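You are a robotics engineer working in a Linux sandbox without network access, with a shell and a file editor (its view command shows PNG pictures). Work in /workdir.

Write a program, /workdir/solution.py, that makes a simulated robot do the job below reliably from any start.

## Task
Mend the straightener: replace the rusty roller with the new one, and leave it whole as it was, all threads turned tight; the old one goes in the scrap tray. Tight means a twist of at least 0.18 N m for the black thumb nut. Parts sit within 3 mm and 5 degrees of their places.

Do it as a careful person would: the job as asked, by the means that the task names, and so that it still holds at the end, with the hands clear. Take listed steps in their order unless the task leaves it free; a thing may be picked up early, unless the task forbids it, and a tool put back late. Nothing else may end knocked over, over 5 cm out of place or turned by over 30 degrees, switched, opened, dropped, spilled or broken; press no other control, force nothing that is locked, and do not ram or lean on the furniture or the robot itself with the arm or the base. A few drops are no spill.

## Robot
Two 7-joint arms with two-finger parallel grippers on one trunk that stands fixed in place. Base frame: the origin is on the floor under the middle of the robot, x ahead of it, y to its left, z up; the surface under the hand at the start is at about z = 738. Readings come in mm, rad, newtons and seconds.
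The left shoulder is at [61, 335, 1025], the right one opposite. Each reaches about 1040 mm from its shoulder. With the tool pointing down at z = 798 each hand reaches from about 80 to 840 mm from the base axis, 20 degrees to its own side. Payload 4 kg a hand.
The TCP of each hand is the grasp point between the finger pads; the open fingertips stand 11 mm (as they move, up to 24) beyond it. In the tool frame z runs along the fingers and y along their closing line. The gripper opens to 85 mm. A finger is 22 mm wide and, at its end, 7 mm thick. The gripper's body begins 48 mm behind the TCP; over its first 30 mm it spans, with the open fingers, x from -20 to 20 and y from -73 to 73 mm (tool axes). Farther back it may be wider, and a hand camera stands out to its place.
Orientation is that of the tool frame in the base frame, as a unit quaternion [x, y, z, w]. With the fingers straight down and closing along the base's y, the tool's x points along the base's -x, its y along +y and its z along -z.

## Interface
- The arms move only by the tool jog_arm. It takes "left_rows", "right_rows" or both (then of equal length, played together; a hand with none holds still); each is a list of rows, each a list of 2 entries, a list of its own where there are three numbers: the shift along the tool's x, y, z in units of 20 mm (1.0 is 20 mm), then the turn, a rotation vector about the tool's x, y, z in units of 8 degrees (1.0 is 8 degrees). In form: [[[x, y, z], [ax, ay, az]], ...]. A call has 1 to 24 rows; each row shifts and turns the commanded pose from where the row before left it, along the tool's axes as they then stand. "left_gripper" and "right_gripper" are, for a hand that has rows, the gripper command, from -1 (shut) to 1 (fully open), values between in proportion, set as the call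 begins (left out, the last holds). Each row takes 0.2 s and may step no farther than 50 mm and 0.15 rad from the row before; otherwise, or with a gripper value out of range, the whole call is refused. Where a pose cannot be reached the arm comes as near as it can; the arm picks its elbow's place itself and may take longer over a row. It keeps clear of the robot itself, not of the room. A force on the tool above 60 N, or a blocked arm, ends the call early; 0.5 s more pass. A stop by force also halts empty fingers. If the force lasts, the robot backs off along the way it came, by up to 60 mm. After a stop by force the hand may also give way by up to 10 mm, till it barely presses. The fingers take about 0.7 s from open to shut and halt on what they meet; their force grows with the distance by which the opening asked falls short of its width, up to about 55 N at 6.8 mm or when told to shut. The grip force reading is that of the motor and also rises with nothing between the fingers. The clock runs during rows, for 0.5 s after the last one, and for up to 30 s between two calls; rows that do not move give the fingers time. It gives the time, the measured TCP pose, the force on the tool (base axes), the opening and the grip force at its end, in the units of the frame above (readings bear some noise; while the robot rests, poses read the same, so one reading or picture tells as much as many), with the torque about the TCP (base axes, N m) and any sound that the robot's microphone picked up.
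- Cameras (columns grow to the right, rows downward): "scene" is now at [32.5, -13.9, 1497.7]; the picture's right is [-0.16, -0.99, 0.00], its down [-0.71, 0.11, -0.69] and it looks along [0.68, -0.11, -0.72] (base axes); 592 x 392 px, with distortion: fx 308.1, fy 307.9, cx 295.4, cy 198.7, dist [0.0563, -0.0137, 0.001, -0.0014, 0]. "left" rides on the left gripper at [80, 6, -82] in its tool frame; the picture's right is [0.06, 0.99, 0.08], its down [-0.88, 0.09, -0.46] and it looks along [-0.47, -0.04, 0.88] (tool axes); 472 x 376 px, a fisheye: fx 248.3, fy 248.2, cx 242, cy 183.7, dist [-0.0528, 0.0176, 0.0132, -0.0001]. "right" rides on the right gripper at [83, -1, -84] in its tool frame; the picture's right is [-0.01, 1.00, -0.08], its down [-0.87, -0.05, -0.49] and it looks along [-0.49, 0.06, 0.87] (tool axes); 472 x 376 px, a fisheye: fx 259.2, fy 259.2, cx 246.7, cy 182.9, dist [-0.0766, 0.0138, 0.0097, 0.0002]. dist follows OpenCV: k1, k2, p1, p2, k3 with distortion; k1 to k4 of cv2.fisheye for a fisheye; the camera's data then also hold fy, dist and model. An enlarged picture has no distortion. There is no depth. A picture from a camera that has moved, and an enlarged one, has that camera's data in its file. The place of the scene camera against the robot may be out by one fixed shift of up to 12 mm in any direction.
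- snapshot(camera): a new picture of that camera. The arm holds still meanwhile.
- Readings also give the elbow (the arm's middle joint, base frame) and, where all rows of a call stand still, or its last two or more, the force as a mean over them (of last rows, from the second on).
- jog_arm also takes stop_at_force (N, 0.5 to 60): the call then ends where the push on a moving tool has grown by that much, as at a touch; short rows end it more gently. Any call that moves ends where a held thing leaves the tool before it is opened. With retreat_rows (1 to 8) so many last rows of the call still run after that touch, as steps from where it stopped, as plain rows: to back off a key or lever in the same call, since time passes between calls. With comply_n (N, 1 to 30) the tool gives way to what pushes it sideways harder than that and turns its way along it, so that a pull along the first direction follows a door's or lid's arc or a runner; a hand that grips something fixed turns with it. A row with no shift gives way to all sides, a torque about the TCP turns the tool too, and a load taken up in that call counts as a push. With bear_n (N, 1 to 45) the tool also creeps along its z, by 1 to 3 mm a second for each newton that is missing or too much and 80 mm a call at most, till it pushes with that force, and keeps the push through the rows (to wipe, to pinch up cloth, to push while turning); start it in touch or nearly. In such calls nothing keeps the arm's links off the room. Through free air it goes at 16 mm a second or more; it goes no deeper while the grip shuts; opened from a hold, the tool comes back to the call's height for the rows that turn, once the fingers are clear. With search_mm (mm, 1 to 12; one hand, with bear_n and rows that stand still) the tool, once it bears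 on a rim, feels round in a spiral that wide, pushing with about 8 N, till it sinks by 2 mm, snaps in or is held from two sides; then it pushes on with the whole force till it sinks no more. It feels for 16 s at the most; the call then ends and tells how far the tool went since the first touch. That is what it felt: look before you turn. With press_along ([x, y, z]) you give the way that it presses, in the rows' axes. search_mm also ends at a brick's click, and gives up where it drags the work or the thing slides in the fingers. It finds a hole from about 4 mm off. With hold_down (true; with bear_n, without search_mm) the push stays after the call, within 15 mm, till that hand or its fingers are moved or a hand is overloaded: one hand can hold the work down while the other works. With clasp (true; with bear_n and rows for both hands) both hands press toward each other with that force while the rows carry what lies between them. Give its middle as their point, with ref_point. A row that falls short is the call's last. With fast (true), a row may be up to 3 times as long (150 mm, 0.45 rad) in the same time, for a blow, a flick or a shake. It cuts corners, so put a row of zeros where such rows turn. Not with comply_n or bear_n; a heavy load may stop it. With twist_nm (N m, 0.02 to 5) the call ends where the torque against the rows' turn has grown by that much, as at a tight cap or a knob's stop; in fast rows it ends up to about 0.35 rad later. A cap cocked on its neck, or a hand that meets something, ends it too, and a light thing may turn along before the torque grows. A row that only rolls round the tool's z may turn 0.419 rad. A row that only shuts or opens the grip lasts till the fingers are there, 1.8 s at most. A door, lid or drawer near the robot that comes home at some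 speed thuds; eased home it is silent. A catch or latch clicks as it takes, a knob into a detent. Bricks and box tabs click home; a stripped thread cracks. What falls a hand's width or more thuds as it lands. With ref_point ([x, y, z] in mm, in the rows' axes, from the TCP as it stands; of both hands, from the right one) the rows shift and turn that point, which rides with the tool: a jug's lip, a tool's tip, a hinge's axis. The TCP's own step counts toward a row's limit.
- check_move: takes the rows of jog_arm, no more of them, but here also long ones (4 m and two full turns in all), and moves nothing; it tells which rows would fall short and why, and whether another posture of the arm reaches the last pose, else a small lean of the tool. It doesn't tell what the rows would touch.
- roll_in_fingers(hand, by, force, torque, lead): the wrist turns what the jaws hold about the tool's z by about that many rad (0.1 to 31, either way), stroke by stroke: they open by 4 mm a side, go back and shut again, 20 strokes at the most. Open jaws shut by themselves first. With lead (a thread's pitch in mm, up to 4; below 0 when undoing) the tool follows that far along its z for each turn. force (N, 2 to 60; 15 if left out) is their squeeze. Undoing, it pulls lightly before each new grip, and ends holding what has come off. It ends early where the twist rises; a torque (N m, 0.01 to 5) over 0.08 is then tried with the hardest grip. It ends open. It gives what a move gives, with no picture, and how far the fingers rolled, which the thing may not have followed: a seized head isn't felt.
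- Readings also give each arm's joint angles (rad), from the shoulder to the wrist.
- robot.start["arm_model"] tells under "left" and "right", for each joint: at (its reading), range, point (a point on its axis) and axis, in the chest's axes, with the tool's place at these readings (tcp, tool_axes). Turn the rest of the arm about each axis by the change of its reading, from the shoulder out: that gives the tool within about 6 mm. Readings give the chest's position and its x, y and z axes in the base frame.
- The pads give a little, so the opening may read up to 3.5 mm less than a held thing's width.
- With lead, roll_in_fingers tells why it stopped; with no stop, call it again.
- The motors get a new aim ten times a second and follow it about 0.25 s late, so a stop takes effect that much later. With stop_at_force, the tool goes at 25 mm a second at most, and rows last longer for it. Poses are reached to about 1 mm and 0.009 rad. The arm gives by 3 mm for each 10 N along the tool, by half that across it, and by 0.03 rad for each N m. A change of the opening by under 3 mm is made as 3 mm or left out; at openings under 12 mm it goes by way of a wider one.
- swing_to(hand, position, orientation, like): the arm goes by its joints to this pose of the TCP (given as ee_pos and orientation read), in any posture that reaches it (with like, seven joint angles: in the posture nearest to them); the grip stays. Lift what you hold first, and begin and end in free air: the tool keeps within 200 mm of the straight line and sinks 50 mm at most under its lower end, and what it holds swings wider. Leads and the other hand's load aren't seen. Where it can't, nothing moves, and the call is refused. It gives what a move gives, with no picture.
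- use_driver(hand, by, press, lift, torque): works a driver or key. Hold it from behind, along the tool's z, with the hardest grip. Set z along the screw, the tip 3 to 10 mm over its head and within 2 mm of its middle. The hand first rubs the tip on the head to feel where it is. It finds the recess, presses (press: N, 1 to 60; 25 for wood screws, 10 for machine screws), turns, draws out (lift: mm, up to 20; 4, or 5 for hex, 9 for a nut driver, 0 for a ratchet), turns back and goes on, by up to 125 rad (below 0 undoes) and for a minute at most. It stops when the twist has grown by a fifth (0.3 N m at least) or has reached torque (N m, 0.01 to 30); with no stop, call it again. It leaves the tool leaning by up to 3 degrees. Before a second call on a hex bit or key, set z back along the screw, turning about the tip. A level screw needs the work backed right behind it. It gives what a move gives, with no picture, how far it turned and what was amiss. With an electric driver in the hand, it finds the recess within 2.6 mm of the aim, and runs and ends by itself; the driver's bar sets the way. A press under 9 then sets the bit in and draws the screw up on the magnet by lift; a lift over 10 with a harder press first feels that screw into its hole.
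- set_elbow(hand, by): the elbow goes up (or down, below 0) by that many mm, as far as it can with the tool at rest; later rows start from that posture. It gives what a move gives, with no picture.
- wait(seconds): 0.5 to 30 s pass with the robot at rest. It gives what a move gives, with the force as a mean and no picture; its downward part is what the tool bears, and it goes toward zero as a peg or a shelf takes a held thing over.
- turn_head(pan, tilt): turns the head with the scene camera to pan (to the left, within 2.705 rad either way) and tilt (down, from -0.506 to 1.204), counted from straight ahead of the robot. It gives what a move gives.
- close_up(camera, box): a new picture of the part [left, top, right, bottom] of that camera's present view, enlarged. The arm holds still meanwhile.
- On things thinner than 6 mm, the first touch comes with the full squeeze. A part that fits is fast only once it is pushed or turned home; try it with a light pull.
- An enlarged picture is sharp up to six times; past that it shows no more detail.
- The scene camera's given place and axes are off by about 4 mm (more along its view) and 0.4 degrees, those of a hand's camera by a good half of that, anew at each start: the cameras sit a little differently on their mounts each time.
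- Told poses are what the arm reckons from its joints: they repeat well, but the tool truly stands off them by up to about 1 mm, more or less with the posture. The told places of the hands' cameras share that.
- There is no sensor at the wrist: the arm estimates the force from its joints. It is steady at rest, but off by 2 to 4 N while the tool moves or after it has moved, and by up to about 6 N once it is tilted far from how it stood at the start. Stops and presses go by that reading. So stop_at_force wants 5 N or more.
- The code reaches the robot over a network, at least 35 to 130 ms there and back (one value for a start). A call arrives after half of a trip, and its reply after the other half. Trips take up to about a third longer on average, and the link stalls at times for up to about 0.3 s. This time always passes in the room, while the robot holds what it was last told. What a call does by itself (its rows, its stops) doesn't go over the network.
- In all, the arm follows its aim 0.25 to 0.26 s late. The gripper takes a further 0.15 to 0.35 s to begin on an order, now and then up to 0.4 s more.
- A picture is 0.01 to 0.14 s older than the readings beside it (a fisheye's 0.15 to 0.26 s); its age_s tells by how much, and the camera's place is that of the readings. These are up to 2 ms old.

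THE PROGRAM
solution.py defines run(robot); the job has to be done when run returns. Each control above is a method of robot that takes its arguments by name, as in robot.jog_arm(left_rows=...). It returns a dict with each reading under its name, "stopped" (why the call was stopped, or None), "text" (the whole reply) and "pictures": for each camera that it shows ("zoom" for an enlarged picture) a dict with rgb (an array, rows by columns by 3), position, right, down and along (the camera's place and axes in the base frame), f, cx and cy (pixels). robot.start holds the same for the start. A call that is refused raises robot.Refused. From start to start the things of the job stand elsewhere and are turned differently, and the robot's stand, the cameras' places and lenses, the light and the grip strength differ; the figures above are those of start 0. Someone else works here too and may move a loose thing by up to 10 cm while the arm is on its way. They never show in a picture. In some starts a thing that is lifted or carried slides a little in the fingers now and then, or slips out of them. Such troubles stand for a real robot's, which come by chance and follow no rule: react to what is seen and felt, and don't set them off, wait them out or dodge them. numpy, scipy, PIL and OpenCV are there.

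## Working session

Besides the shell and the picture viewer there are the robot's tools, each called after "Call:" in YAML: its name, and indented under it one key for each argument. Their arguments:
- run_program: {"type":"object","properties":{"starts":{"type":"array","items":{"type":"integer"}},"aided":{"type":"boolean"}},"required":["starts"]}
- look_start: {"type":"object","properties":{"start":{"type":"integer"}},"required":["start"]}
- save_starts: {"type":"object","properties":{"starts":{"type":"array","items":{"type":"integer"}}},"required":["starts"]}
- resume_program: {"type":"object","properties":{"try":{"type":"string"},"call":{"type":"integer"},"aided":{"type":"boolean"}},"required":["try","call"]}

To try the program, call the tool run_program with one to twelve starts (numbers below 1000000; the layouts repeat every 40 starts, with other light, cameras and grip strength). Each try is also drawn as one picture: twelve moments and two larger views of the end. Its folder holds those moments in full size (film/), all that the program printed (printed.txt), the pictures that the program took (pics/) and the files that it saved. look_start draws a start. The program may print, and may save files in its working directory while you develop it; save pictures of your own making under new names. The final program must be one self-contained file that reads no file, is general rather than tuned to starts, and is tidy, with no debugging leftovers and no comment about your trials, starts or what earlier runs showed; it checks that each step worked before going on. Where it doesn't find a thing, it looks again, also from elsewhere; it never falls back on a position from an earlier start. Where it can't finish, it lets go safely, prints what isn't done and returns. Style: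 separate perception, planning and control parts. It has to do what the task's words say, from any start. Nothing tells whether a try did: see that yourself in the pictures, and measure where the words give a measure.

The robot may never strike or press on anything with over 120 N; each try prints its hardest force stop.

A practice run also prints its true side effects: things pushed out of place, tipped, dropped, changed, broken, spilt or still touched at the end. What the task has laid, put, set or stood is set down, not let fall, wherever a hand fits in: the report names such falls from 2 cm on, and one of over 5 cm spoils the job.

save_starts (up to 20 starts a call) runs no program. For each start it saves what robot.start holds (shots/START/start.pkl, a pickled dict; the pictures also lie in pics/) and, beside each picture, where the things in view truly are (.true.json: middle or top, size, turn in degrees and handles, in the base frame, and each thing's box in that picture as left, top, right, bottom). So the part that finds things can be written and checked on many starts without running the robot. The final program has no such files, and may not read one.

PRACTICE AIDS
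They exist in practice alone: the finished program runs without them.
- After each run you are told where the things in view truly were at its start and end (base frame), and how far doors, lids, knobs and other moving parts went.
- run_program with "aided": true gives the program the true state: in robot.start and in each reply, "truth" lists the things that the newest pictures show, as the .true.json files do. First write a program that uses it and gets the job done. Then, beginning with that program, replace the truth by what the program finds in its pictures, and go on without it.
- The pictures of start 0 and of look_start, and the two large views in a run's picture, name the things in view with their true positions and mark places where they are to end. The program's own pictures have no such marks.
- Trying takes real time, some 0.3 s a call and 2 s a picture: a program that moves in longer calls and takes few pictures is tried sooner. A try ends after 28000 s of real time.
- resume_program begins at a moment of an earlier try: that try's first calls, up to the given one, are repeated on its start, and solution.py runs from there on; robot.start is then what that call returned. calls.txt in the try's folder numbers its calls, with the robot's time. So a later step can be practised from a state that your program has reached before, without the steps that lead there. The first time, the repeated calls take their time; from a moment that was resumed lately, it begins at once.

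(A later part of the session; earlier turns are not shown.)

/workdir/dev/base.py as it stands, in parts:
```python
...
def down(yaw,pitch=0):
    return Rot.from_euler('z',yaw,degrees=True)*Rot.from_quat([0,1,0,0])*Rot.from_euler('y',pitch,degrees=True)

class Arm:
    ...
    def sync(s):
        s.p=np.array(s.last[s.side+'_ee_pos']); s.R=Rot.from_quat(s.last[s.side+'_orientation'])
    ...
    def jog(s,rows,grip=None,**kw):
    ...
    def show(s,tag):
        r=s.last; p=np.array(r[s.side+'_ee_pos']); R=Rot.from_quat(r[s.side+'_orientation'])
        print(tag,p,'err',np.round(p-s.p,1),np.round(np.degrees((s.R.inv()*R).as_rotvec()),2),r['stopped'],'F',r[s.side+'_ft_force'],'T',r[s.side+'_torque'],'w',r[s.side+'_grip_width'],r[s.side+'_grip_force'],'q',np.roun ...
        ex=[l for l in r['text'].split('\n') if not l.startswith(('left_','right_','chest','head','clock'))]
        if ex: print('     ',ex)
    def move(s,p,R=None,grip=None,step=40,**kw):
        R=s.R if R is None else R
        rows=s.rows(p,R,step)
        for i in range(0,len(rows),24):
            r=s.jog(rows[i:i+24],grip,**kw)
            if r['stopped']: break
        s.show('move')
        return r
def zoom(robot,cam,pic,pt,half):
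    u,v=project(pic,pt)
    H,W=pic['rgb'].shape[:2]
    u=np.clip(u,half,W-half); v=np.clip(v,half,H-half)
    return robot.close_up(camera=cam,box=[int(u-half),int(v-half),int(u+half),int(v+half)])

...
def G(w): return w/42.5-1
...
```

Call:
run_program:
  starts: [0]
  aided: true

```text
start 0: the program ran to its end; ended at 186 s after 34 calls; force stops 0; side effects: the hand isn't clear of st bar; st nut1 was turned back after it was tightened; picture: runs/006_start0/film.png
truly, at the start (base frame, mm): roller middle [671.0, -329.0, 745.0], turned -80.0 degrees; roller middle [684.0, -141.0, 775.0], turned -102.0 degrees; roller middle [672.0, -192.0, 775.0], turned -102.0 degrees; yellow top plate middle [691.0, -169.0, 798.0], turned -102.0 degrees; black thumb nut middle [709.0, -90.0, 813.0], turned -167.0 degrees; black thumb nut middle [674.0, -249.0, 813.0], turned 63.0 degrees; scrap top [807.0, -26.0, 742.0], turned -90.0 degrees
truly, at the end (base frame, mm): roller middle [671.0, -329.0, 745.0], turned -80.0 degrees; roller middle [684.0, -141.0, 775.0], turned -102.0 degrees; brass spacer middle [684.0, -141.0, 787.0], turned -102.0 degrees; roller middle [672.0, -192.0, 775.0], turned -102.0 degrees; brass spacer middle [672.0, -192.0, 787.0], turned -102.0 degrees; yellow top plate middle [691.0, -169.0, 798.0], turned -102.0 degrees; black thumb nut middle [709.0, -90.0, 813.0], turned -167.0 degrees; black thumb nut middle [674.0, -249.0, 816.0], turned 62.0 degrees; scrap top [807.0, -26.0, 742.0], turned -90.0 degrees; scrap tray middle [807.0, -26.0, 753.0], turned -90.0 degrees; leaflet middle [980.0, -160.0, 875.0], turned -104.0 degrees
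, 0.01] w 34.6 0.0 q [-0.11  1.01 -0.58  1.07  0.52  1.2   2.5 ] t 63.7
      ['fingers rolled: -3.142', 'strokes: 3']
[{'name': 'black thumb nut', 'centre': [709.0, -90.0, 813.0], 'size': [24.0, 24.0, 17.0], 'yaw': -167.0, 'tilt': 0, 'foot_top_z': [804.0, 821.0]}, {'name': 'black thumb nut', 'centre': [674.0, -249.0, 814.0], 'size': [24.0, 24.0, 17.0], 'yaw': 63.0, 'tilt': 0, 'foot_top_z': [806.0, 823.0]}]
roll [ 674.3 -248.5  831. ] err [0.3 0.5 1. ] [  0.04   0.36 179.71] None F [-0.1, -0.5, 1.4] T [0.11, -0.14, -0.12] w 34.6 0.1 q [-0.11  1.01 -0.58  1.08  0.53  1.2   2.5 ] t 94.0
      ['fingers rolled: -3.142', 'strokes: 3']
[{'name': 'black thumb nut', 'centre': [709.0, -90.0, 813.0], 'size': [24.0, 24.0, 17.0], 'yaw': -167.0, 'tilt': 0, 'foot_top_z': [804.0, 821.0]}, {'name': 'black thumb nut', 'centre': [674.0, -249.0, 815.0], 'size': [24.0, 24.0, 17.0], 'yaw': -117.0, 'tilt': 0, 'foot_top_z': [806.0, 823.0]}]
roll [ 675.1 -248.8  832. ] err [1.1 0.2 2. ] [  0.38   0.14 179.71] None F [-0.4, -0.7, 0.7] T [0.13, -0.17, -0.05] w 34.6 0.1 q [-0.12  1.   -0.59  1.08  0.53  1.2   2.5 ] t 125.5
      ['fingers rolled: -3.142', 'strokes: 3']
[{'name': 'black thumb nut', 'centre': [709.0, -90.0, 813.0], 'size': [24.0, 24.0, 17.0], 'yaw': -167.0, 'tilt': 0, 'foot_top_z': [804.0, 821.0]}, {'name': 'black thumb nut', 'centre': [674.0, -249.0, 815.0], 'size': [24.0, 24.0, 17.0], 'yaw': 62.0, 'tilt': 0, 'foot_top_z': [807.0, 824.0]}]
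roll [ 673.3 -248.4  832.5] err [-0.7  0.6  2.5] [  0.38   0.14 179.71] None F [-0.1, -1.1, 0.6] T [0.23, -0.11, 0.03] w 34.6 0.1 q [-0.12  1.   -0.59  1.08  0.53  1.19  2.5 ] t 155.4
      ['fingers rolled: -3.142', 'strokes: 3']
[{'name': 'black thumb nut', 'centre': [709.0, -90.0, 813.0], 'size': [24.0, 24.0, 17.0], 'yaw': -167.0, 'tilt': 0, 'foot_top_z': [804.0, 821.0]}, {'name': 'black thumb nut', 'centre': [674.0, -249.0, 816.0], 'size': [24.0, 24.0, 17.0], 'yaw': -118.0, 'tilt': 0, 'foot_top_z': [807.0, 824.0]}]
roll [ 674.1 -248.6  832.6] err [0.1 0.4 2.6] [  0.36  -0.04 179.48] None F [-1.3, -0.5, 0.3] T [0.17, -0.22, -0.01] w 34.6 0.0 q [-0.12  1.   -0.59  1.08  0.53  1.19  2.5 ] t 185.8
      ['fingers rolled: -3.142', 'strokes: 3']
[{'name': 'black thumb nut', 'centre': [709.0, -90.0, 813.0], 'size': [24.0, 24.0, 17.0], 'yaw': -167.0, 'tilt': 0, 'foot_top_z': [804.0, 821.0]}, {'name': 'black thumb nut', 'centre': [674.0, -249.0, 816.0], 'size': [24.0, 24.0, 17.0], 'yaw': 62.0, 'tilt': 0, 'foot_top_z': [807.0, 824.0]}]
```

```bash
cd /workdir; head -26 runs/006_start0/printed.txt | cut -c1-260; ls runs/006_start0/pics/*.png; cat > dev/mont.py <<'E'
import sys,cv2,numpy as np
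out,cols,size=sys.argv[1],int(sys.argv[2]),int(sys.argv[3])
ims=[]
for f in sys.argv[4:]:
    im=cv2.imread(f); k=size/max(im.shape[:2]); im=cv2.resize(im,None,fx=k,fy=k,interpolation=cv2.INTER_AREA if k<1 else cv2.INTER_CUBIC)
    p=f.split('/'); cv2.putText(im,(p[-3].split('_')[-1]+' ' if len(p)>2 else '')+p[-1][:-4],(3,14),0,0.45,(0,255,0),1); ims.append(im)
h=max(i.shape[0] for i in ims); w=max(i.shape[1] for i in ims)
M=np.zeros((h*((len(ims)+cols-1)//cols),w*cols,3),np.uint8)
for i,im in enumerate(ims): M[i//cols*h:i//cols*h+im.shape[0],i%cols*w:i%cols*w+im.shape[1]]=im
cv2.imwrite('/workdir/pics/'+out+'.png',M)
E
python3 dev/mont.py m1 3 440 $(ls runs/006_start0/pics/*.png | sed -n 4,9p)
```

```text
swing [ 560.1 -248.7 1000.3] err [0.1 0.3 0.3] [-0.24 -0.09 -0.07] None F [0.1, -0.2, 0.5] T [-0.06, -0.05, 0.02] w 85.3 0.0 q [ 0.26  0.51  0.17  1.34 -0.08  1.31 -0.3 ] t 7.2
move [ 674.4 -249.4  879.7] err [ 0.4 -0.4 -0.3] [-0.26 -0.32 -0.07] None F [-0.2, -0.3, 0.4] T [0.08, -0.03, 0.0] w 85.3 0.0 q [ 0.2   0.88  0.15  1.03 -0.12  1.25 -0.27] t 8.8
      ["right joints allow a turn about the tool's z of: [3.142, -3.84]"]
move [ 673.6 -249.4  879.9] err [-0.4 -0.4 -0.1] [-0.24 -0.09 -0.07] None F [-0.6, -0.5, 0.4] T [0.07, -0.08, 0.02] w 85.3 0.1 q [ 0.2   0.88  0.15  1.04 -0.12  1.24 -0.27] t 9.5
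      ["right joints allow a turn about the tool's z of: [3.142, -3.84]"]
move [ 673.6 -249.4  880.1] err [-0.7 -0.4  0.1] [-0.24 -0.09 -0.07] None F [-0.6, -0.5, 0.3] T [0.08, -0.07, 0.01] w 85.3 0.0 q [ 0.2   0.88  0.15  1.04 -0.12  1.24 -0.27] t 10.3
      ["right joints allow a turn about the tool's z of: [3.142, -3.84]"]
move [ 674.6 -249.8  880.2] err [ 0.  -0.8  0.2] [-0.24 -0.09 -0.07] None F [-0.7, -0.8, 0.3] T [0.13, -0.17, -0.01] w 85.3 0.1 q [ 0.2   0.88  0.15  1.03 -0.12  1.24 -0.27] t 11.0
      ["right joints allow a turn about the tool's z of: [3.142, -3.84]"]
move [ 674.8 -248.6  880.2] err [-0.1  0.4  0.2] [-0.24 -0.09 -0.07] None F [-0.6, -1.1, 0.2] T [0.18, -0.16, -0.02] w 85.3 0.1 q [ 0.2   0.88  0.15  1.03 -0.12  1.24 -0.27] t 11.8
      ["right joints allow a turn about the tool's z of: [3.142, -3.84]"]
move [ 674.7 -248.6  879.8] err [ 0.1  0.4 -0.2] [-0.24 -0.09 -0.07] None F [-0.6, -1.1, 0.2] T [0.18, -0.15, -0.02] w 85.3 0.2 q [ 0.2   0.88  0.15  1.03 -0.12  1.24 -0.27] t 12.6
      ["right joints allow a turn about the tool's z of: [3.142, -3.84]"]
move [ 674.7 -248.7  879.9] err [ 0.4  0.3 -0.1] [-0.24 -0.09 -0.07] None F [-0.6, -1.1, 0.2] T [0.16, -0.17, -0.02] w 85.3 0.0 q [ 0.2   0.88  0.15  1.03 -0.12  1.24 -0.27] t 13.3
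      ["right joints allow a turn about the tool's z of: [3.142, -3.84]"]
move [ 673.9 -249.6  880.1] err [-0.1 -0.6  0.1] [-0.24 -0.09 -0.07] None F [-0.3, -0.7, 0.8] T [0.19, -0.12, -0.02] w 85.3 0.0 q [ 0.2   0.88  0.15  1.04 -0.12  1.24 -0.27] t 14.1
      ["right joints allow a turn about the tool's z of: [3.142, -3.84]"]
move [ 673.8 -248.5  880.2] err [-0.2  0.2  0.2] [-0.24 -0.09 -0.07] None F [0.0, -0.5, 0.7] T [0.12, -0.09, -0.03] w 85.3 0.0 q [ 0.2   0.88  0.15  1.03 -0.12  1.24 -0.27] t 14.8
      ["right joints allow a turn about the tool's z of: [3.142, -3.84]"]
move [ 673.8 -248.6  880.1] err [-0.2 -0.2  0.1] [-0.24 -0.09 -0.07] None F [0.0, -0.5, 0.7] T [0.11, -0.09, -0.02] w 85.3 0.1 q [ 0.2   0.88  0.15  1.03 -0.12  1.24 -0.27] t 15.6
      ["right joints allow a turn about the tool's z of: [3.142, -3.84]"]
move [ 673.8 -248.6  880.2] err [-0.2 -0.5  0.2] [-0.24 -0.09 -0.07] None F [-0.1, -0.5, 0.8] T [0.09, -0.09, -0.01] w 85.3 0.2 q [ 0.2   0.88  0.15  1.03 -0.12  1.24 -0.27] t 16.4
      ["right joints allow a turn about the tool's z of: [3.142, -3.84]"]
move [ 673.8 -248.6  880.2] err [-0.2 -0.2  0.2] [-0.24 -0.09 -0.07] None F [0.0, -0.5, 0.8] T [0.1, -0.08, -0.04] w 85.3 0.1 q [ 0.2   0.88  0.15  1.03 -0.12  1.24 -0.27] t 17.1
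      ["right joints allow a turn about the tool's z of: [3.142, -3.84]"]
move [ 673.8 -248.6  880.2] err [-0.2  0.1  0.2] [-0.24 -0.09 -0.07] None F [-0.1, -0.6, 0.7] T [0.12, -0.08, -0.06] w 85.3 0.1 q [ 0.2   0.88  0.15  1.03 -0.12  1.24 -0.27] t 17.9
runs/006_start0/pics/000_left.png
runs/006_start0/pics/000_right.png
runs/006_start0/pics/000_scene.png
runs/006_start0/pics/019_right.png
runs/006_start0/pics/020_zoom.png
runs/006_start0/pics/022_right.png
runs/006_start0/pics/023_zoom.png
runs/006_start0/pics/025_zoom.png
runs/006_start0/pics/028_zoom.png
runs/006_start0/pics/031_zoom.png
runs/006_start0/pics/034_zoom.png
runs/006_start0/pics/037_zoom.png
runs/006_start0/pics/040_zoom.png
runs/006_start0/pics/043_zoom.png
```

View /workdir/pics/m1.png

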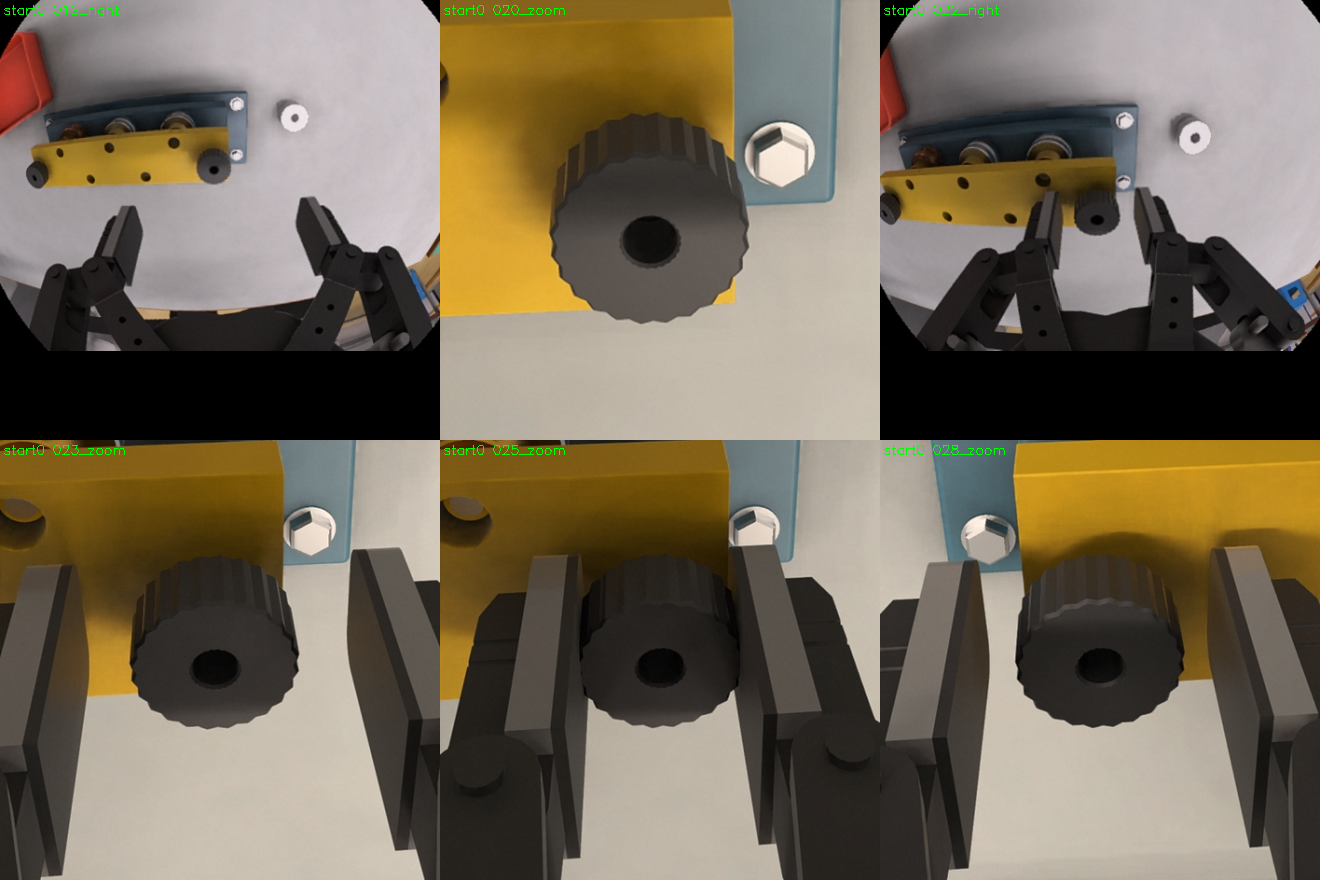

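```bash
cd /workdir; sed -n 27,36p runs/006_start0/printed.txt | cut -c1-260; tail -8 runs/006_start0/calls.txt; cat dev/base.py > solution.py; cat >> solution.py <<'E'
def tr(r,name): print('   T',[(t['centre'],t['yaw'],t['tilt']) for t in r['truth'] if name in t['name']])
def run(robot):
    a=Arm(robot,'right')
    pic=robot.snapshot(camera='right')['pictures']['right']
    for i in range(3):
        a.last=robot.roll_in_fingers(hand='right',by=-31,force=15,lead=-1.0); a.sync(); a.show('roll')
        print({k:v for k,v in a.last.items() if not k.startswith(('left','right','truth','text'))})
        r=zoom(robot,'right',pic,[674,-249,815],60); tr(r,'nut')
        if a.last['right_grip_width']<26: break
    a.move(a.p+[0,0,40])
    a.move([660,-246,870],down(168))
    r=robot.snapshot(camera='right'); pic=r['pictures']['right']; tr(r,'nut')
    zoom(robot,'right',pic,[674,-249,805],40)
E
```

```text
      ["right joints allow a turn about the tool's z of: [3.142, -3.84]"]
move [ 673.7 -249.5  880.2] err [-0.3 -0.5  0.2] [-0.24 -0.09 -0.07] None F [-0.2, -0.3, 0.9] T [0.06, -0.07, -0.04] w 85.3 0.0 q [ 0.2   0.88  0.15  1.04 -0.12  1.24 -0.27] t 18.7
      ["right joints allow a turn about the tool's z of: [3.142, -3.84]"]
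move [ 674.1 -249.2  829.5] err [ 0.1 -0.2 -0.5] [-0.24 -0.09 -0.07] None F [0.4, -0.7, 0.9] T [0.04, -0.06, 0.04] w 40.7 0.1 q [ 0.2   0.93  0.14  1.1  -0.13  1.13 -0.26] t 20.4
      ["right joints allow a turn about the tool's z of: [3.142, -3.84]"]
grip [ 673.9 -248.5  829.7] err [-0.1  0.5 -0.3] [-0.13 -0.1  -0.07] None F [1.4, 1.4, 1.0] T [0.08, 0.01, 0.05] w 22.7 15.5 q [ 0.2   0.93  0.14  1.1  -0.13  1.13 -0.26] t 21.7
      ["right joints allow a turn about the tool's z of: [3.142, -3.84]"]
roll [ 674.  -248.6  830.2] err [0.  0.4 0.2] [  -0.18    0.02 -179.83] None F [0.2, -0.2, 0.0] T [0.12, -0.05, -0.09] w 34.6 0.1 q [-0.12  1.   -0.58  1.08  0.52  1.19  2.5 ] t 33.4
      ['fingers rolled: -3.142', 'strokes: 2']
[{'name': 'black thumb nut', 'centre': [709.0, -90.0, 813.0], 'size': [24.0, 24.0, 17.0], 'yaw': -167.0, 'tilt': 0, 'foot_top_z': [804.0, 821.0]}, {'name': 'black thumb nut', 'centre': [674.0, -249.0, 814.0], 'size': [24.0, 24.0, 17.0], 'yaw': -117.0, 'tilt': 
27 94.0 s roll_in_fingers
28 94.1 s close_up
29 125.5 s roll_in_fingers
30 125.5 s close_up
31 155.4 s roll_in_fingers
32 155.5 s close_up
33 185.8 s roll_in_fingers
34 185.8 s close_up
```

Call:
resume_program:
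  try: "runs/006_start0"
  call: 24
  aided: true

```text
start 0: the program ran to its end; ended at 196 s after 11 calls; force stops 0; side effects: st nut1 is still touched; picture: runs/007_start0/film.png
truly, at the start (base frame, mm): roller middle [671.0, -329.0, 745.0], turned -80.0 degrees; roller middle [684.0, -141.0, 775.0], turned -102.0 degrees; roller middle [672.0, -192.0, 775.0], turned -102.0 degrees; yellow top plate middle [691.0, -169.0, 798.0], turned -102.0 degrees; black thumb nut middle [709.0, -90.0, 813.0], turned -167.0 degrees; black thumb nut middle [674.0, -249.0, 813.0], turned 63.0 degrees; scrap top [807.0, -26.0, 742.0], turned -90.0 degrees
truly, at the end (base frame, mm): roller middle [671.0, -329.0, 745.0], turned -80.0 degrees; roller middle [684.0, -141.0, 775.0], turned -102.0 degrees; roller middle [672.0, -192.0, 775.0], turned -102.0 degrees; yellow top plate middle [691.0, -169.0, 798.0], turned -102.0 degrees; black thumb nut middle [709.0, -90.0, 813.0], turned -167.0 degrees; black thumb nut middle [671.0, -248.0, 861.0], turned 114.0 degrees; scrap top [807.0, -26.0, 742.0], turned -90.0 degrees; scrap tray middle [807.0, -26.0, 753.0], turned -90.0 degrees; leaflet middle [980.0, -160.0, 875.0], turned -104.0 degrees
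roll [ 673.8 -248.7  832.5] err [0. 0. 0.] [0. 0. 0.] None F [-0.8, -0.4, 1.0] T [0.02, -0.18, -0.06] w 34.6 0.2 q [-0.15  1.03 -0.67  1.07  0.6   1.23  2.8 ] t 104.2
      ['fingers rolled: -12.915', 'strokes: 5']
{'stopped': None, 'clock': 104.2, 'chest position': [0.1, 0.1, 1024.9], 'chest axes': [[1.0, 0.0, 0.0], [0.0, 1.0, 0.0], [0.0, 0.0, 1.0]], 'head pan, tilt': [-0.155, 0.805], 'fingers rolled': -12.915, 'strokes': 5, 'pictures': {}}
   T [([709.0, -90.0, 813.0], -167.0, 0), ([674.0, -249.0, 816.0], -98.0, 0)]
roll [ 674.  -248.8  833.9] err [0. 0. 0.] [0. 0. 0.] None F [0.4, 0.3, 0.2] T [-0.04, -0.04, -0.03] w 34.6 0.0 q [-0.14  1.02 -0.66  1.07  0.6   1.23  2.79] t 172.8
      ['fingers rolled: -12.566', 'strokes: 5']
{'stopped': None, 'clock': 172.8, 'chest position': [0.1, 0.1, 1024.9], 'chest axes': [[1.0, 0.0, 0.0], [0.0, 1.0, 0.0], [0.0, 0.0, 1.0]], 'head pan, tilt': [-0.155, 0.805], 'fingers rolled': -12.566, 'strokes': 5, 'pictures': {}}
   T [([709.0, -90.0, 813.0], -167.0, 0), ([674.0, -249.0, 817.0], -97.0, 0)]
roll [ 673.8 -248.3  840.2] err [0. 0. 0.] [0. 0. 0.] it has come off its thread and is still held F [0.0, -0.2, -0.3] T [-0.03, 0.05, -0.01] w 22.7 54.4 q [-0.14  1.01 -0.67  1.07  0.6   1.23  2.79] t 191.2
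      ['fingers rolled: -3.142', 'strokes: 2', 'stopped: it has come off its thread and is still held']
{'stopped': 'it has come off its thread and is still held', 'clock': 191.2, 'chest position': [0.1, 0.1, 1024.9], 'chest axes': [[1.0, 0.0, 0.0], [0.0, 1.0, 0.0], [0.0, 0.0, 1.0]], 'head pan, tilt': [-0.155, 0.805], 'fingers rolled': -3.142, 'strokes': 2, 'pictures': {}}
   T [([709.0, -90.0, 813.0], -167.0, 0), ([674.0, -249.0, 823.0], 83.0, 1)]
move [ 674.2 -247.7  878.4] err [ 0.4  0.6 -1.8] [0. 0. 0.] None F [-0.2, 0.1, -0.2] T [0.03, -0.15, -0.05] w 22.7 54.5 q [-0.14  0.97 -0.68  1.02  0.58  1.31  2.82] t 192.8
      ["right joints allow a turn about the tool's z of: [6.283, -0.349]"]
move [ 671.1 -248.   877.5] err [11.1 -2.   7.5] [  0.04   0.43 128.99] None F [-0.5, 0.1, 0.2] T [-0.08, -0.12, -0.03] w 22.7 55.2 q [-0.29  1.34 -1.65  1.03  1.42  1.75  3.06] t 195.6
      ['right hand out of reach, approached as far as the arm can: row 5 (row 5: joint 7 at its end (1 is at the shoulder); short by 1.0 mm and 0.087 rad)', "right joints allow a turn about the tool's z of: [6.283, 0.0]"]
   T [([709.0, -90.0, 813.0], -167.0, 0), ([671.0, -248.0, 861.0], 114.0, 1)]
```

```bash
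cd /workdir; ls runs; d=$(ls -d runs/* | tail -1); cat $d/printed.txt | cut -c1-400; ls $d/pics
```

```text
002_start1
004_start0
006_start0
007_start0
roll [ 673.8 -248.7  832.5] err [0. 0. 0.] [0. 0. 0.] None F [-0.8, -0.4, 1.0] T [0.02, -0.18, -0.06] w 34.6 0.2 q [-0.15  1.03 -0.67  1.07  0.6   1.23  2.8 ] t 104.2
      ['fingers rolled: -12.915', 'strokes: 5']
{'stopped': None, 'clock': 104.2, 'chest position': [0.1, 0.1, 1024.9], 'chest axes': [[1.0, 0.0, 0.0], [0.0, 1.0, 0.0], [0.0, 0.0, 1.0]], 'head pan, tilt': [-0.155, 0.805], 'fingers rolled': -12.915, 'strokes': 5, 'pictures': {}}
   T [([709.0, -90.0, 813.0], -167.0, 0), ([674.0, -249.0, 816.0], -98.0, 0)]
roll [ 674.  -248.8  833.9] err [0. 0. 0.] [0. 0. 0.] None F [0.4, 0.3, 0.2] T [-0.04, -0.04, -0.03] w 34.6 0.0 q [-0.14  1.02 -0.66  1.07  0.6   1.23  2.79] t 172.8
      ['fingers rolled: -12.566', 'strokes: 5']
{'stopped': None, 'clock': 172.8, 'chest position': [0.1, 0.1, 1024.9], 'chest axes': [[1.0, 0.0, 0.0], [0.0, 1.0, 0.0], [0.0, 0.0, 1.0]], 'head pan, tilt': [-0.155, 0.805], 'fingers rolled': -12.566, 'strokes': 5, 'pictures': {}}
   T [([709.0, -90.0, 813.0], -167.0, 0), ([674.0, -249.0, 817.0], -97.0, 0)]
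roll [ 673.8 -248.3  840.2] err [0. 0. 0.] [0. 0. 0.] it has come off its thread and is still held F [0.0, -0.2, -0.3] T [-0.03, 0.05, -0.01] w 22.7 54.4 q [-0.14  1.01 -0.67  1.07  0.6   1.23  2.79] t 191.2
      ['fingers rolled: -3.142', 'strokes: 2', 'stopped: it has come off its thread and is still held']
{'stopped': 'it has come off its thread and is still held', 'clock': 191.2, 'chest position': [0.1, 0.1, 1024.9], 'chest axes': [[1.0, 0.0, 0.0], [0.0, 1.0, 0.0], [0.0, 0.0, 1.0]], 'head pan, tilt': [-0.155, 0.805], 'fingers rolled': -3.142, 'strokes': 2, 'pictures': {}}
   T [([709.0, -90.0, 813.0], -167.0, 0), ([674.0, -249.0, 823.0], 83.0, 1)]
move [ 674.2 -247.7  878.4] err [ 0.4  0.6 -1.8] [0. 0. 0.] None F [-0.2, 0.1, -0.2] T [0.03, -0.15, -0.05] w 22.7 54.5 q [-0.14  0.97 -0.68  1.02  0.58  1.31  2.82] t 192.8
      ["right joints allow a turn about the tool's z of: [6.283, -0.349]"]
move [ 671.1 -248.   877.5] err [11.1 -2.   7.5] [  0.04   0.43 128.99] None F [-0.5, 0.1, 0.2] T [-0.08, -0.12, -0.03] w 22.7 55.2 q [-0.29  1.34 -1.65  1.03  1.42  1.75  3.06] t 195.6
      ['right hand out of reach, approached as far as the arm can: row 5 (row 5: joint 7 at its end (1 is at the shoulder); short by 1.0 mm and 0.087 rad)', "right joints allow a turn about the tool's z of: [6.283, 0.0]"]
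   T [([709.0, -90.0, 813.0], -167.0, 0), ([671.0, -248.0, 861.0], 114.0, 1)]
029_zoom.json
029_zoom.png
030_right.json
030_right.png
033_zoom.json
033_zoom.png
036_zoom.json
036_zoom.png
039_zoom.json
039_zoom.png
042_right.json
042_right.png
043_zoom.json
043_zoom.png
```

```bash
cd /workdir; python3 dev/mont.py m1 3 440 runs/007_start0/pics/{039_zoom,042_right,043_zoom}.png
```

```text
(no output)
```

View /workdir/pics/m1.png

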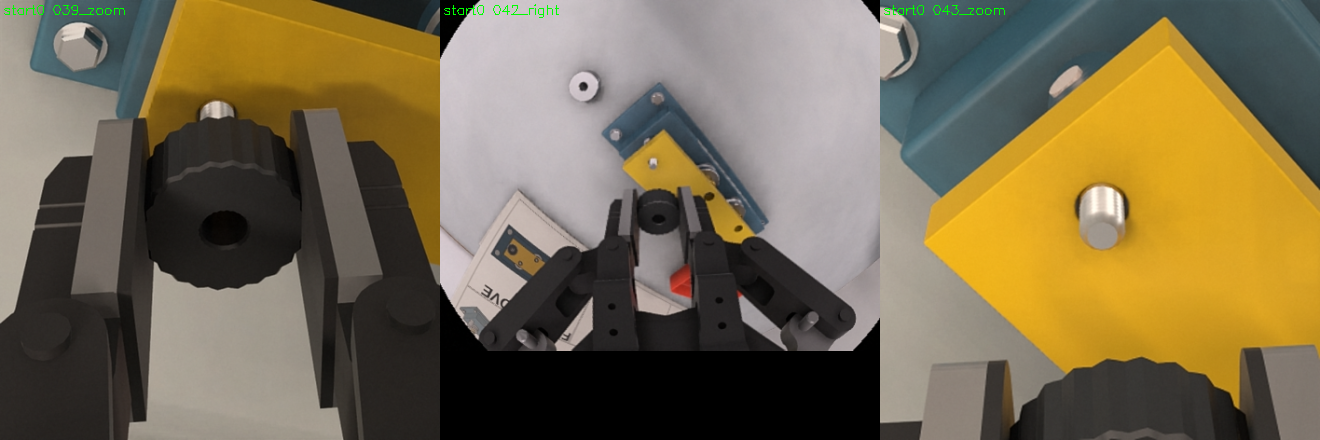

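```bash
cd /workdir; tail -8 runs/007_start0/calls.txt; cat dev/base.py > solution.py; cat >> solution.py <<'E'
def tr(r,name): print('   T',[(t['centre'],t['yaw'],t['tilt']) for t in r['truth'] if name in t['name']])
def run(robot):
    a=Arm(robot,'right')
    a.move([674,-249,880],down(90)); a.move([590,-330,880],down(168))
    a.move([590,-330,775]); a.move([590,-330,755],step=2,stop_at_force=6)
    a.jog([Z],G(40)); a.show('open'); a.move([590,-330,880])
    c=np.array([709,-90,830.])
    a.move(c+[0,0,50],down(200-100)); a.move(c,step=10)
    for i in range(14):
        a.jog([Z],G(18)); a.show('grip')
        n=9
        a.jog([[[0,0,-0.55/20/n],[0,0,-200/8/n]]]*n+[[[0,0,-2.5/20],[0,0,0]],Z,Z]); a.show('turn')
        if a.last['right_ft_force'][2]>-3: break
        a.jog([[[0,0,2.5/20],[0,0,0]]]); a.jog([Z],G(34)); 
        a.jog([[[0,0,0],[0,0,200/8/n]]]*n); a.show('back')
    a.move(a.p+[0,0,10],step=3,stop_at_force=10)
    a.move(a.p+[0,0,40]); a.move([590,-390,880],down(168))
    a.move([590,-390,775]); a.move([590,-390,755],step=2,stop_at_force=6)
    a.jog([Z],G(40)); a.show('open'); a.move([590,-390,880])
    c=np.array([691.4,-169.4,812])
    a.move(c+[0,0,60],down(258),grip=G(65)); robot.snapshot(camera='right')
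    a.move(c,step=10);a.jog([Z],-1); a.show('grip'); pic=robot.snapshot(camera='right')['pictures']['right']
    a.move(a.p+[0,0,30],step=3,stop_at_force=20)
    a.move(a.p+[0,0,10]); r=zoom(robot,'right',pic,c,180); tr(r,'plate')
    a.move([560,-160,860]); a.move([560,-160,770]); a.move([560,-160,750],step=2,stop_at_force=6)
    a.jog([Z],G(60)); a.show('open'); a.move([560,-160,860])
    a.move([691-60,-169+12,860],down(168),grip=1)
    r=robot.snapshot(camera='right');pic=r['pictures']['right']; print(r['truth'])
    zoom(robot,'right',pic,[691,-169,790],150)
    zoom(robot,'right',pic,[715,-120,790],45)
    zoom(robot,'right',pic,[705,-172,790],45)
    zoom(robot,'right',pic,[674,-249,790],45)
E
```

```text
28 172.8 s roll_in_fingers
29 172.8 s close_up
30 191.2 s roll_in_fingers
31 191.3 s close_up
32 192.8 s jog_arm
33 195.6 s jog_arm
34 195.7 s snapshot
35 195.8 s close_up
```

Call:
resume_program:
  try: "runs/007_start0"
  call: 32
  aided: true

```text
start 0: the program ran to its end; ended at 243 s after 36 calls; force stops 1, the hardest at 79 N; side effects: none; picture: runs/008_start0/film.png
truly, at the start (base frame, mm): roller middle [671.0, -329.0, 745.0], turned -80.0 degrees; roller middle [684.0, -141.0, 775.0], turned -102.0 degrees; roller middle [672.0, -192.0, 775.0], turned -102.0 degrees; yellow top plate middle [691.0, -169.0, 798.0], turned -102.0 degrees; black thumb nut middle [709.0, -90.0, 813.0], turned -167.0 degrees; black thumb nut middle [674.0, -249.0, 813.0], turned 63.0 degrees; scrap top [807.0, -26.0, 742.0], turned -90.0 degrees
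truly, at the end (base frame, mm): roller middle [671.0, -329.0, 745.0], turned -80.0 degrees; roller middle [704.0, -172.0, 775.0], turned -102.0 degrees; brass spacer middle [704.0, -172.0, 787.0], turned -102.0 degrees; roller middle [693.0, -224.0, 775.0], turned -102.0 degrees; brass spacer middle [693.0, -224.0, 787.0], turned -102.0 degrees; roller middle [684.0, -141.0, 775.0], turned -102.0 degrees; roller middle [672.0, -192.0, 775.0], turned -102.0 degrees; yellow top plate middle [691.0, -170.0, 798.0], turned -102.0 degrees; black thumb nut middle [709.0, -90.0, 813.0], turned -167.0 degrees; black thumb nut middle [455.0, 23.0, 750.0], turned 113.0 degrees; rusty roller middle [716.0, -121.0, 775.0], turned -102.0 degrees; scrap top [807.0, -26.0, 742.0], turned -90.0 degrees; scrap tray middle [807.0, -26.0, 753.0], turned -90.0 degrees; leaflet middle [980.0, -160.0, 875.0], turned -104.0 degrees
 0.19] t 239.3
      ["right joints allow a turn about the tool's z of: [4.887, -2.793]", 'stops so far: 1, the hardest at 79 N']
move [ 630.8 -156.7  858.8] err [-0.2  0.3 -1.2] [0.04 0.34 0.17] None F [0.2, -0.1, 0.7] T [-0.06, -0.07, -0.03] w 85.0 0.0 q [-0.17  1.18 -1.29  1.16  1.1   1.48 -1.13] t 242.5
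      ["right joints allow a turn about the tool's z of: [2.967, -4.189]", 'stops so far: 1, the hardest at 79 N']
[{'name': 'roller', 'centre': [671.0, -329.0, 745.0], 'size': [28.0, 28.0, 14.0], 'yaw': -80.0, 'tilt': 0, 'foot_top_z': [738.0, 752.0]}, {'name': 'brass spacer', 'centre': [716.0, -121.0, 787.0], 'size': [17.0, 17.0, 10.0], 'yaw': -102.0, 'tilt': 0, 'foot_top_z': [782.0, 792.0]}, {'name': 'roller', 'centre': [704.0, -172.0, 775.0], 'size': [28.0, 28.0, 14.0], 'yaw': -102.0, 'tilt': 0, 'foot_top_z': [768.0, 782.0]}, {'name': 'brass spacer', 'centre': [704.0, -172.0, 787.0], 'size': [17.0, 17.0, 10.0], 'yaw': -102.0, 'tilt': 0, 'foot_top_z': [782.0, 792.0]}, {'name': 'roller', 'centre': [693.0, -224.0, 775.0], 'size': [28.0, 28.0, 14.0], 'yaw': -102.0, 'tilt': 0, 'foot_top_z': [768.0, 782.0]}, {'name': 'roller', 'centre': [684.0, -141.0, 775.0], 'size': [28.0, 28.0, 14.0], 'yaw': -102.0, 'tilt': 0, 'foot_top_z': [768.0, 782.0]}, {'name': 'brass spacer', 'centre': [684.0, -141.0, 787.0], 'size': [17.0, 17.0, 10.0], 'yaw': -102.0, 'tilt': 0, 'foot_top_z': [782.0, 792.0]}, {'name': 'roller', 'centre': [672.0, -192.0, 775.0], 'size': [28.0, 28.0, 14.0], 'yaw': -102.0, 'tilt': 0, 'foot_top_z': [768.0, 782.0]}, {'name': 'yellow top plate', 'centre': [691.0, -170.0, 798.0], 'size': [185.0, 42.0, 10.0], 'yaw': -102.0, 'tilt': 0, 'foot_top_z': [793.0, 803.0]}, {'name': 'black thumb nut', 'centre': [709.0, -90.0, 813.0], 'size': [24.0, 24.0, 17.0], 'yaw': -167.0, 'tilt': 0, 'foot_top_z': [804.0, 821.0]}, {'name': 'black thumb nut', 'centre': [455.0, 23.0, 750.0], 'size': [24.0, 24.0, 17.0], 'yaw': 113.0, 'tilt': 90, 'foot_top_z': [734.0, 766.0]}, {'name': 'rusty roller', 'centre': [716.0, -121.0, 775.0], 'size': [28.0, 28.0, 14.0], 'yaw': -102.0, 'tilt': 0, 'foot_top_z':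 [768.0, 782.0]}, {'name': 'scrap', 'top': [807.0, -26.0, 742.0], 'size': [124.0, 87.0], 'yaw': -90.0}, {'name': 'scrap tray', 'centre': [807.0, -26.0, 753.0], 'size': [130.0, 93.0, 30.0], 'yaw': -90.0, 'tilt': 0, 'foot_top_z': [738.0, 768.0]}, {'name': 'leaflet', 'centre': [980.0, -160.0, 875.0], 'size': [434.0, 199.0, 274.0], 'yaw': -104.0, 'tilt': 0, 'foot_top_z': [738.0, 1012.0]}]
```

```bash
cd /workdir; d=$(ls -d runs/* | tail -1); grep -v "joints allow" $d/printed.txt | sed 's/ q \[.*\] t/ t/' | cut -c1-200 | head -60; ls $d/pics/*.png;  python3 dev/mont.py m1 4 440 $(ls $d/pics/*.png | tail -8)
```

```text
move [ 674.1 -248.4  879.7] err [ 0.1  0.6 -0.3] [ 0.34  0.17 51.1 ] None F [-0.2, -0.4, -0.3] T [0.08, -0.03, -0.05] w 22.7 55.3 t 195.8
move [ 674.  -248.4  879.8] err [84.  81.6 -0.2] [  0.19   0.41 128.99] None F [-0.2, -0.4, -0.3] T [0.09, -0.05, -0.03] w 22.7 54.6 t 196.6
move [ 675.7 -247.6  827.1] err [0. 0. 0.] [0. 0. 0.] stopped in row 3 (right hand): the force on the tool passed its limit at 79 N (the readings are from after the stop); the commanded pose is now th
move [ 675.7 -247.7  827.1] err [0. 0. 0.] [0. 0. 0.] stopped in row 4 (right hand): the force on the tool changed by as much as was asked; the commanded pose now lies on the row's line, as far along 
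open [ 676.5 -247.9  825.6] err [ 0.8 -0.2 -1.5] [-0.    0.   -0.11] None F [-0.2, -1.4, 1.8] T [0.07, 0.1, -0.04] w 40.3 0.0 t 200.6
move [ 590.7 -330.8  878.8] err [ 0.7 -0.8 -1.2] [ 0.18 -0.18 -0.11] None F [1.0, -0.5, -0.4] T [0.11, 0.08, -0.04] w 40.3 0.1 t 201.9
move [ 608.6 -294.4  877.7] err [-100.4 -204.4   -2.3] [ 0.55 -0.46 52.35] None F [-0.5, 0.2, 0.7] T [-0.09, -0.04, -0.07] w 40.3 0.1 t 203.2
move [ 609.4 -294.3  828.7] err [ -99.6 -204.3   -1.3] [ 0.62 -0.37 52.35] None F [-0.9, -1.1, 1.2] T [0.16, -0.12, 0.0] w 40.3 0.1 t 205.0
grip [ 609.2 -294.2  827.3] err [ -99.8 -204.2   -2.7] [ 0.62 -0.37 51.84] None F [-0.9, -1.4, 0.9] T [0.18, -0.1, 0.0] w 18.4 0.1 t 206.2
turn [ 608.9 -294.2  828.3] err [-100.1 -204.2   -4.8] [  -0.28   -0.76 -108.16] None F [-0.7, -1.3, 1.1] T [0.15, -0.1, -0.07] w 18.4 0.1 t 207.3
move [ 608.7 -294.3  837.8] err [-100.3 -204.3   -5.3] [  -0.4    -0.69 -108.16] None F [-0.6, -0.5, 0.1] T [0.02, -0.22, -0.05] w 18.4 0.1 t 208.6
move [ 607.7 -296.2  876.7] err [-101.3 -206.2   -6.4] [  -0.61   -0.26 -107.64] None F [-0.2, -0.7, 0.0] T [0.15, -0.12, 0.0] w 18.4 0.1 t 209.7
move [ 781.4 -304.1  876.8] err [191.4  85.9  -3.2] [  -1.09    0.97 -169.04] None F [0.1, -0.3, 1.5] T [0.05, -0.02, 0.03] w 18.4 0.1 t 212.5
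move [ 782.6 -303.5  772.6] err [192.6  86.5  -2.4] [  -1.3     0.65 -169.04] None F [-0.4, 0.1, -0.2] T [0.04, -0.07, 0.13] w 18.4 0.1 t 213.9
move [ 782.4 -304.3  761.8] err [0. 0. 0.] [0. 0. 0.] stopped in row 9 (right hand): the force on the tool changed by as much as was asked; the commanded pose now lies on the row's line, as far along 
open [ 783.2 -303.6  762.1] err [0.8 0.7 0.3] [0. 0. 0.] None F [-0.4, -1.1, 1.1] T [0.13, -0.11, 0.0] w 40.3 0.0 t 217.5
move [ 591.7 -388.4  879. ] err [ 1.7  1.6 -1. ] [0. 0. 0.] None F [0.0, -0.8, 0.2] T [0.09, -0.01, -0.06] w 40.3 0.1 t 220.3
move [ 692.9 -169.1  872.7] err [1.5 0.3 0.7] [-0.07  0.09  0.18] None F [-0.2, -0.2, 0.7] T [0.0, -0.16, -0.05] w 65.2 0.1 t 224.0
move [ 693.1 -168.6  812. ] err [ 1.7  0.8 -0. ] [-0.16  0.02  0.18] None F [0.0, 0.7, 0.3] T [-0.05, -0.04, 0.05] w 65.2 0.1 t 226.0
grip [ 692.1 -168.6  812.5] err [0.7 0.8 0.5] [ 0.16 -0.02  0.09] None F [-2.5, 0.0, 0.7] T [0.0, 0.0, 0.03] w 41.8 54.3 t 227.9
move [ 691.8 -168.9  817.6] err [0. 0. 0.] [0. 0. 0.] stopped in row 10 (right hand): the force on the tool changed by as much as was asked; the commanded pose now lies on the row's line, as far along
move [ 691.7 -168.6  818.4] err [-0.1  0.3 -9.2] [-0.21 -0.47  0.  ] None F [1.8, 2.6, -16.0] T [-0.35, 0.02, -0.06] w 41.8 54.7 t 231.3
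   T [([692.0, -169.0, 804.0], -102.0, 4)]
move [ 578.2 -162.1  857.2] err [0. 0. 0.] [0. 0. 0.] stopped in row 4 (right hand): the held thing left the tool; the commanded pose is now the measured one F [-0.6, -0.4, 1.3] T [0.03, -0.15, 0.03] 
move [ 560.  -159.7  769.3] err [ 0.   0.3 -0.7] [ 0.09  0.07 -0.16] None F [0.4, 0.6, 0.1] T [-0.06, 0.06, 0.01] w 0.0 39.4 t 233.8
move [ 560.1 -160.   761.8] err [0. 0. 0.] [0. 0. 0.] stopped in row 7 (right hand): the force on the tool changed by as much as was asked; the commanded pose now lies on the row's line, as far along 
open [ 560.  -159.9  762. ] err [-0.1  0.1  0.2] [-0.09 -0.07 -0.  ] None F [0.1, 0.3, 0.2] T [0.02, 0.0, -0.02] w 60.1 0.0 t 237.4
move [ 559.9 -160.5  859.1] err [-0.1 -0.5 -0.9] [-0.09 -0.07 -0.  ] None F [-0.1, 0.6, 0.8] T [-0.09, -0.11, 0.02] w 60.1 0.0 t 239.3
move [ 630.8 -156.7  858.8] err [-0.2  0.3 -1.2] [0.04 0.34 0.17] None F [0.2, -0.1, 0.7] T [-0.06, -0.07, -0.03] w 85.0 0.0 t 242.5
[{'name': 'roller', 'centre': [671.0, -329.0, 745.0], 'size': [28.0, 28.0, 14.0], 'yaw': -80.0, 'tilt': 0, 'foot_top_z': [738.0, 752.0]}, {'name': 'brass spacer', 'centre': [716.0, -121.0, 787.0], 'si
runs/008_start0/pics/063_right.png
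runs/008_start0/pics/067_right.png
runs/008_start0/pics/070_zoom.png
runs/008_start0/pics/078_right.png
runs/008_start0/pics/079_zoom.png
runs/008_start0/pics/080_zoom.png
runs/008_start0/pics/081_zoom.png
runs/008_start0/pics/082_zoom.png
```

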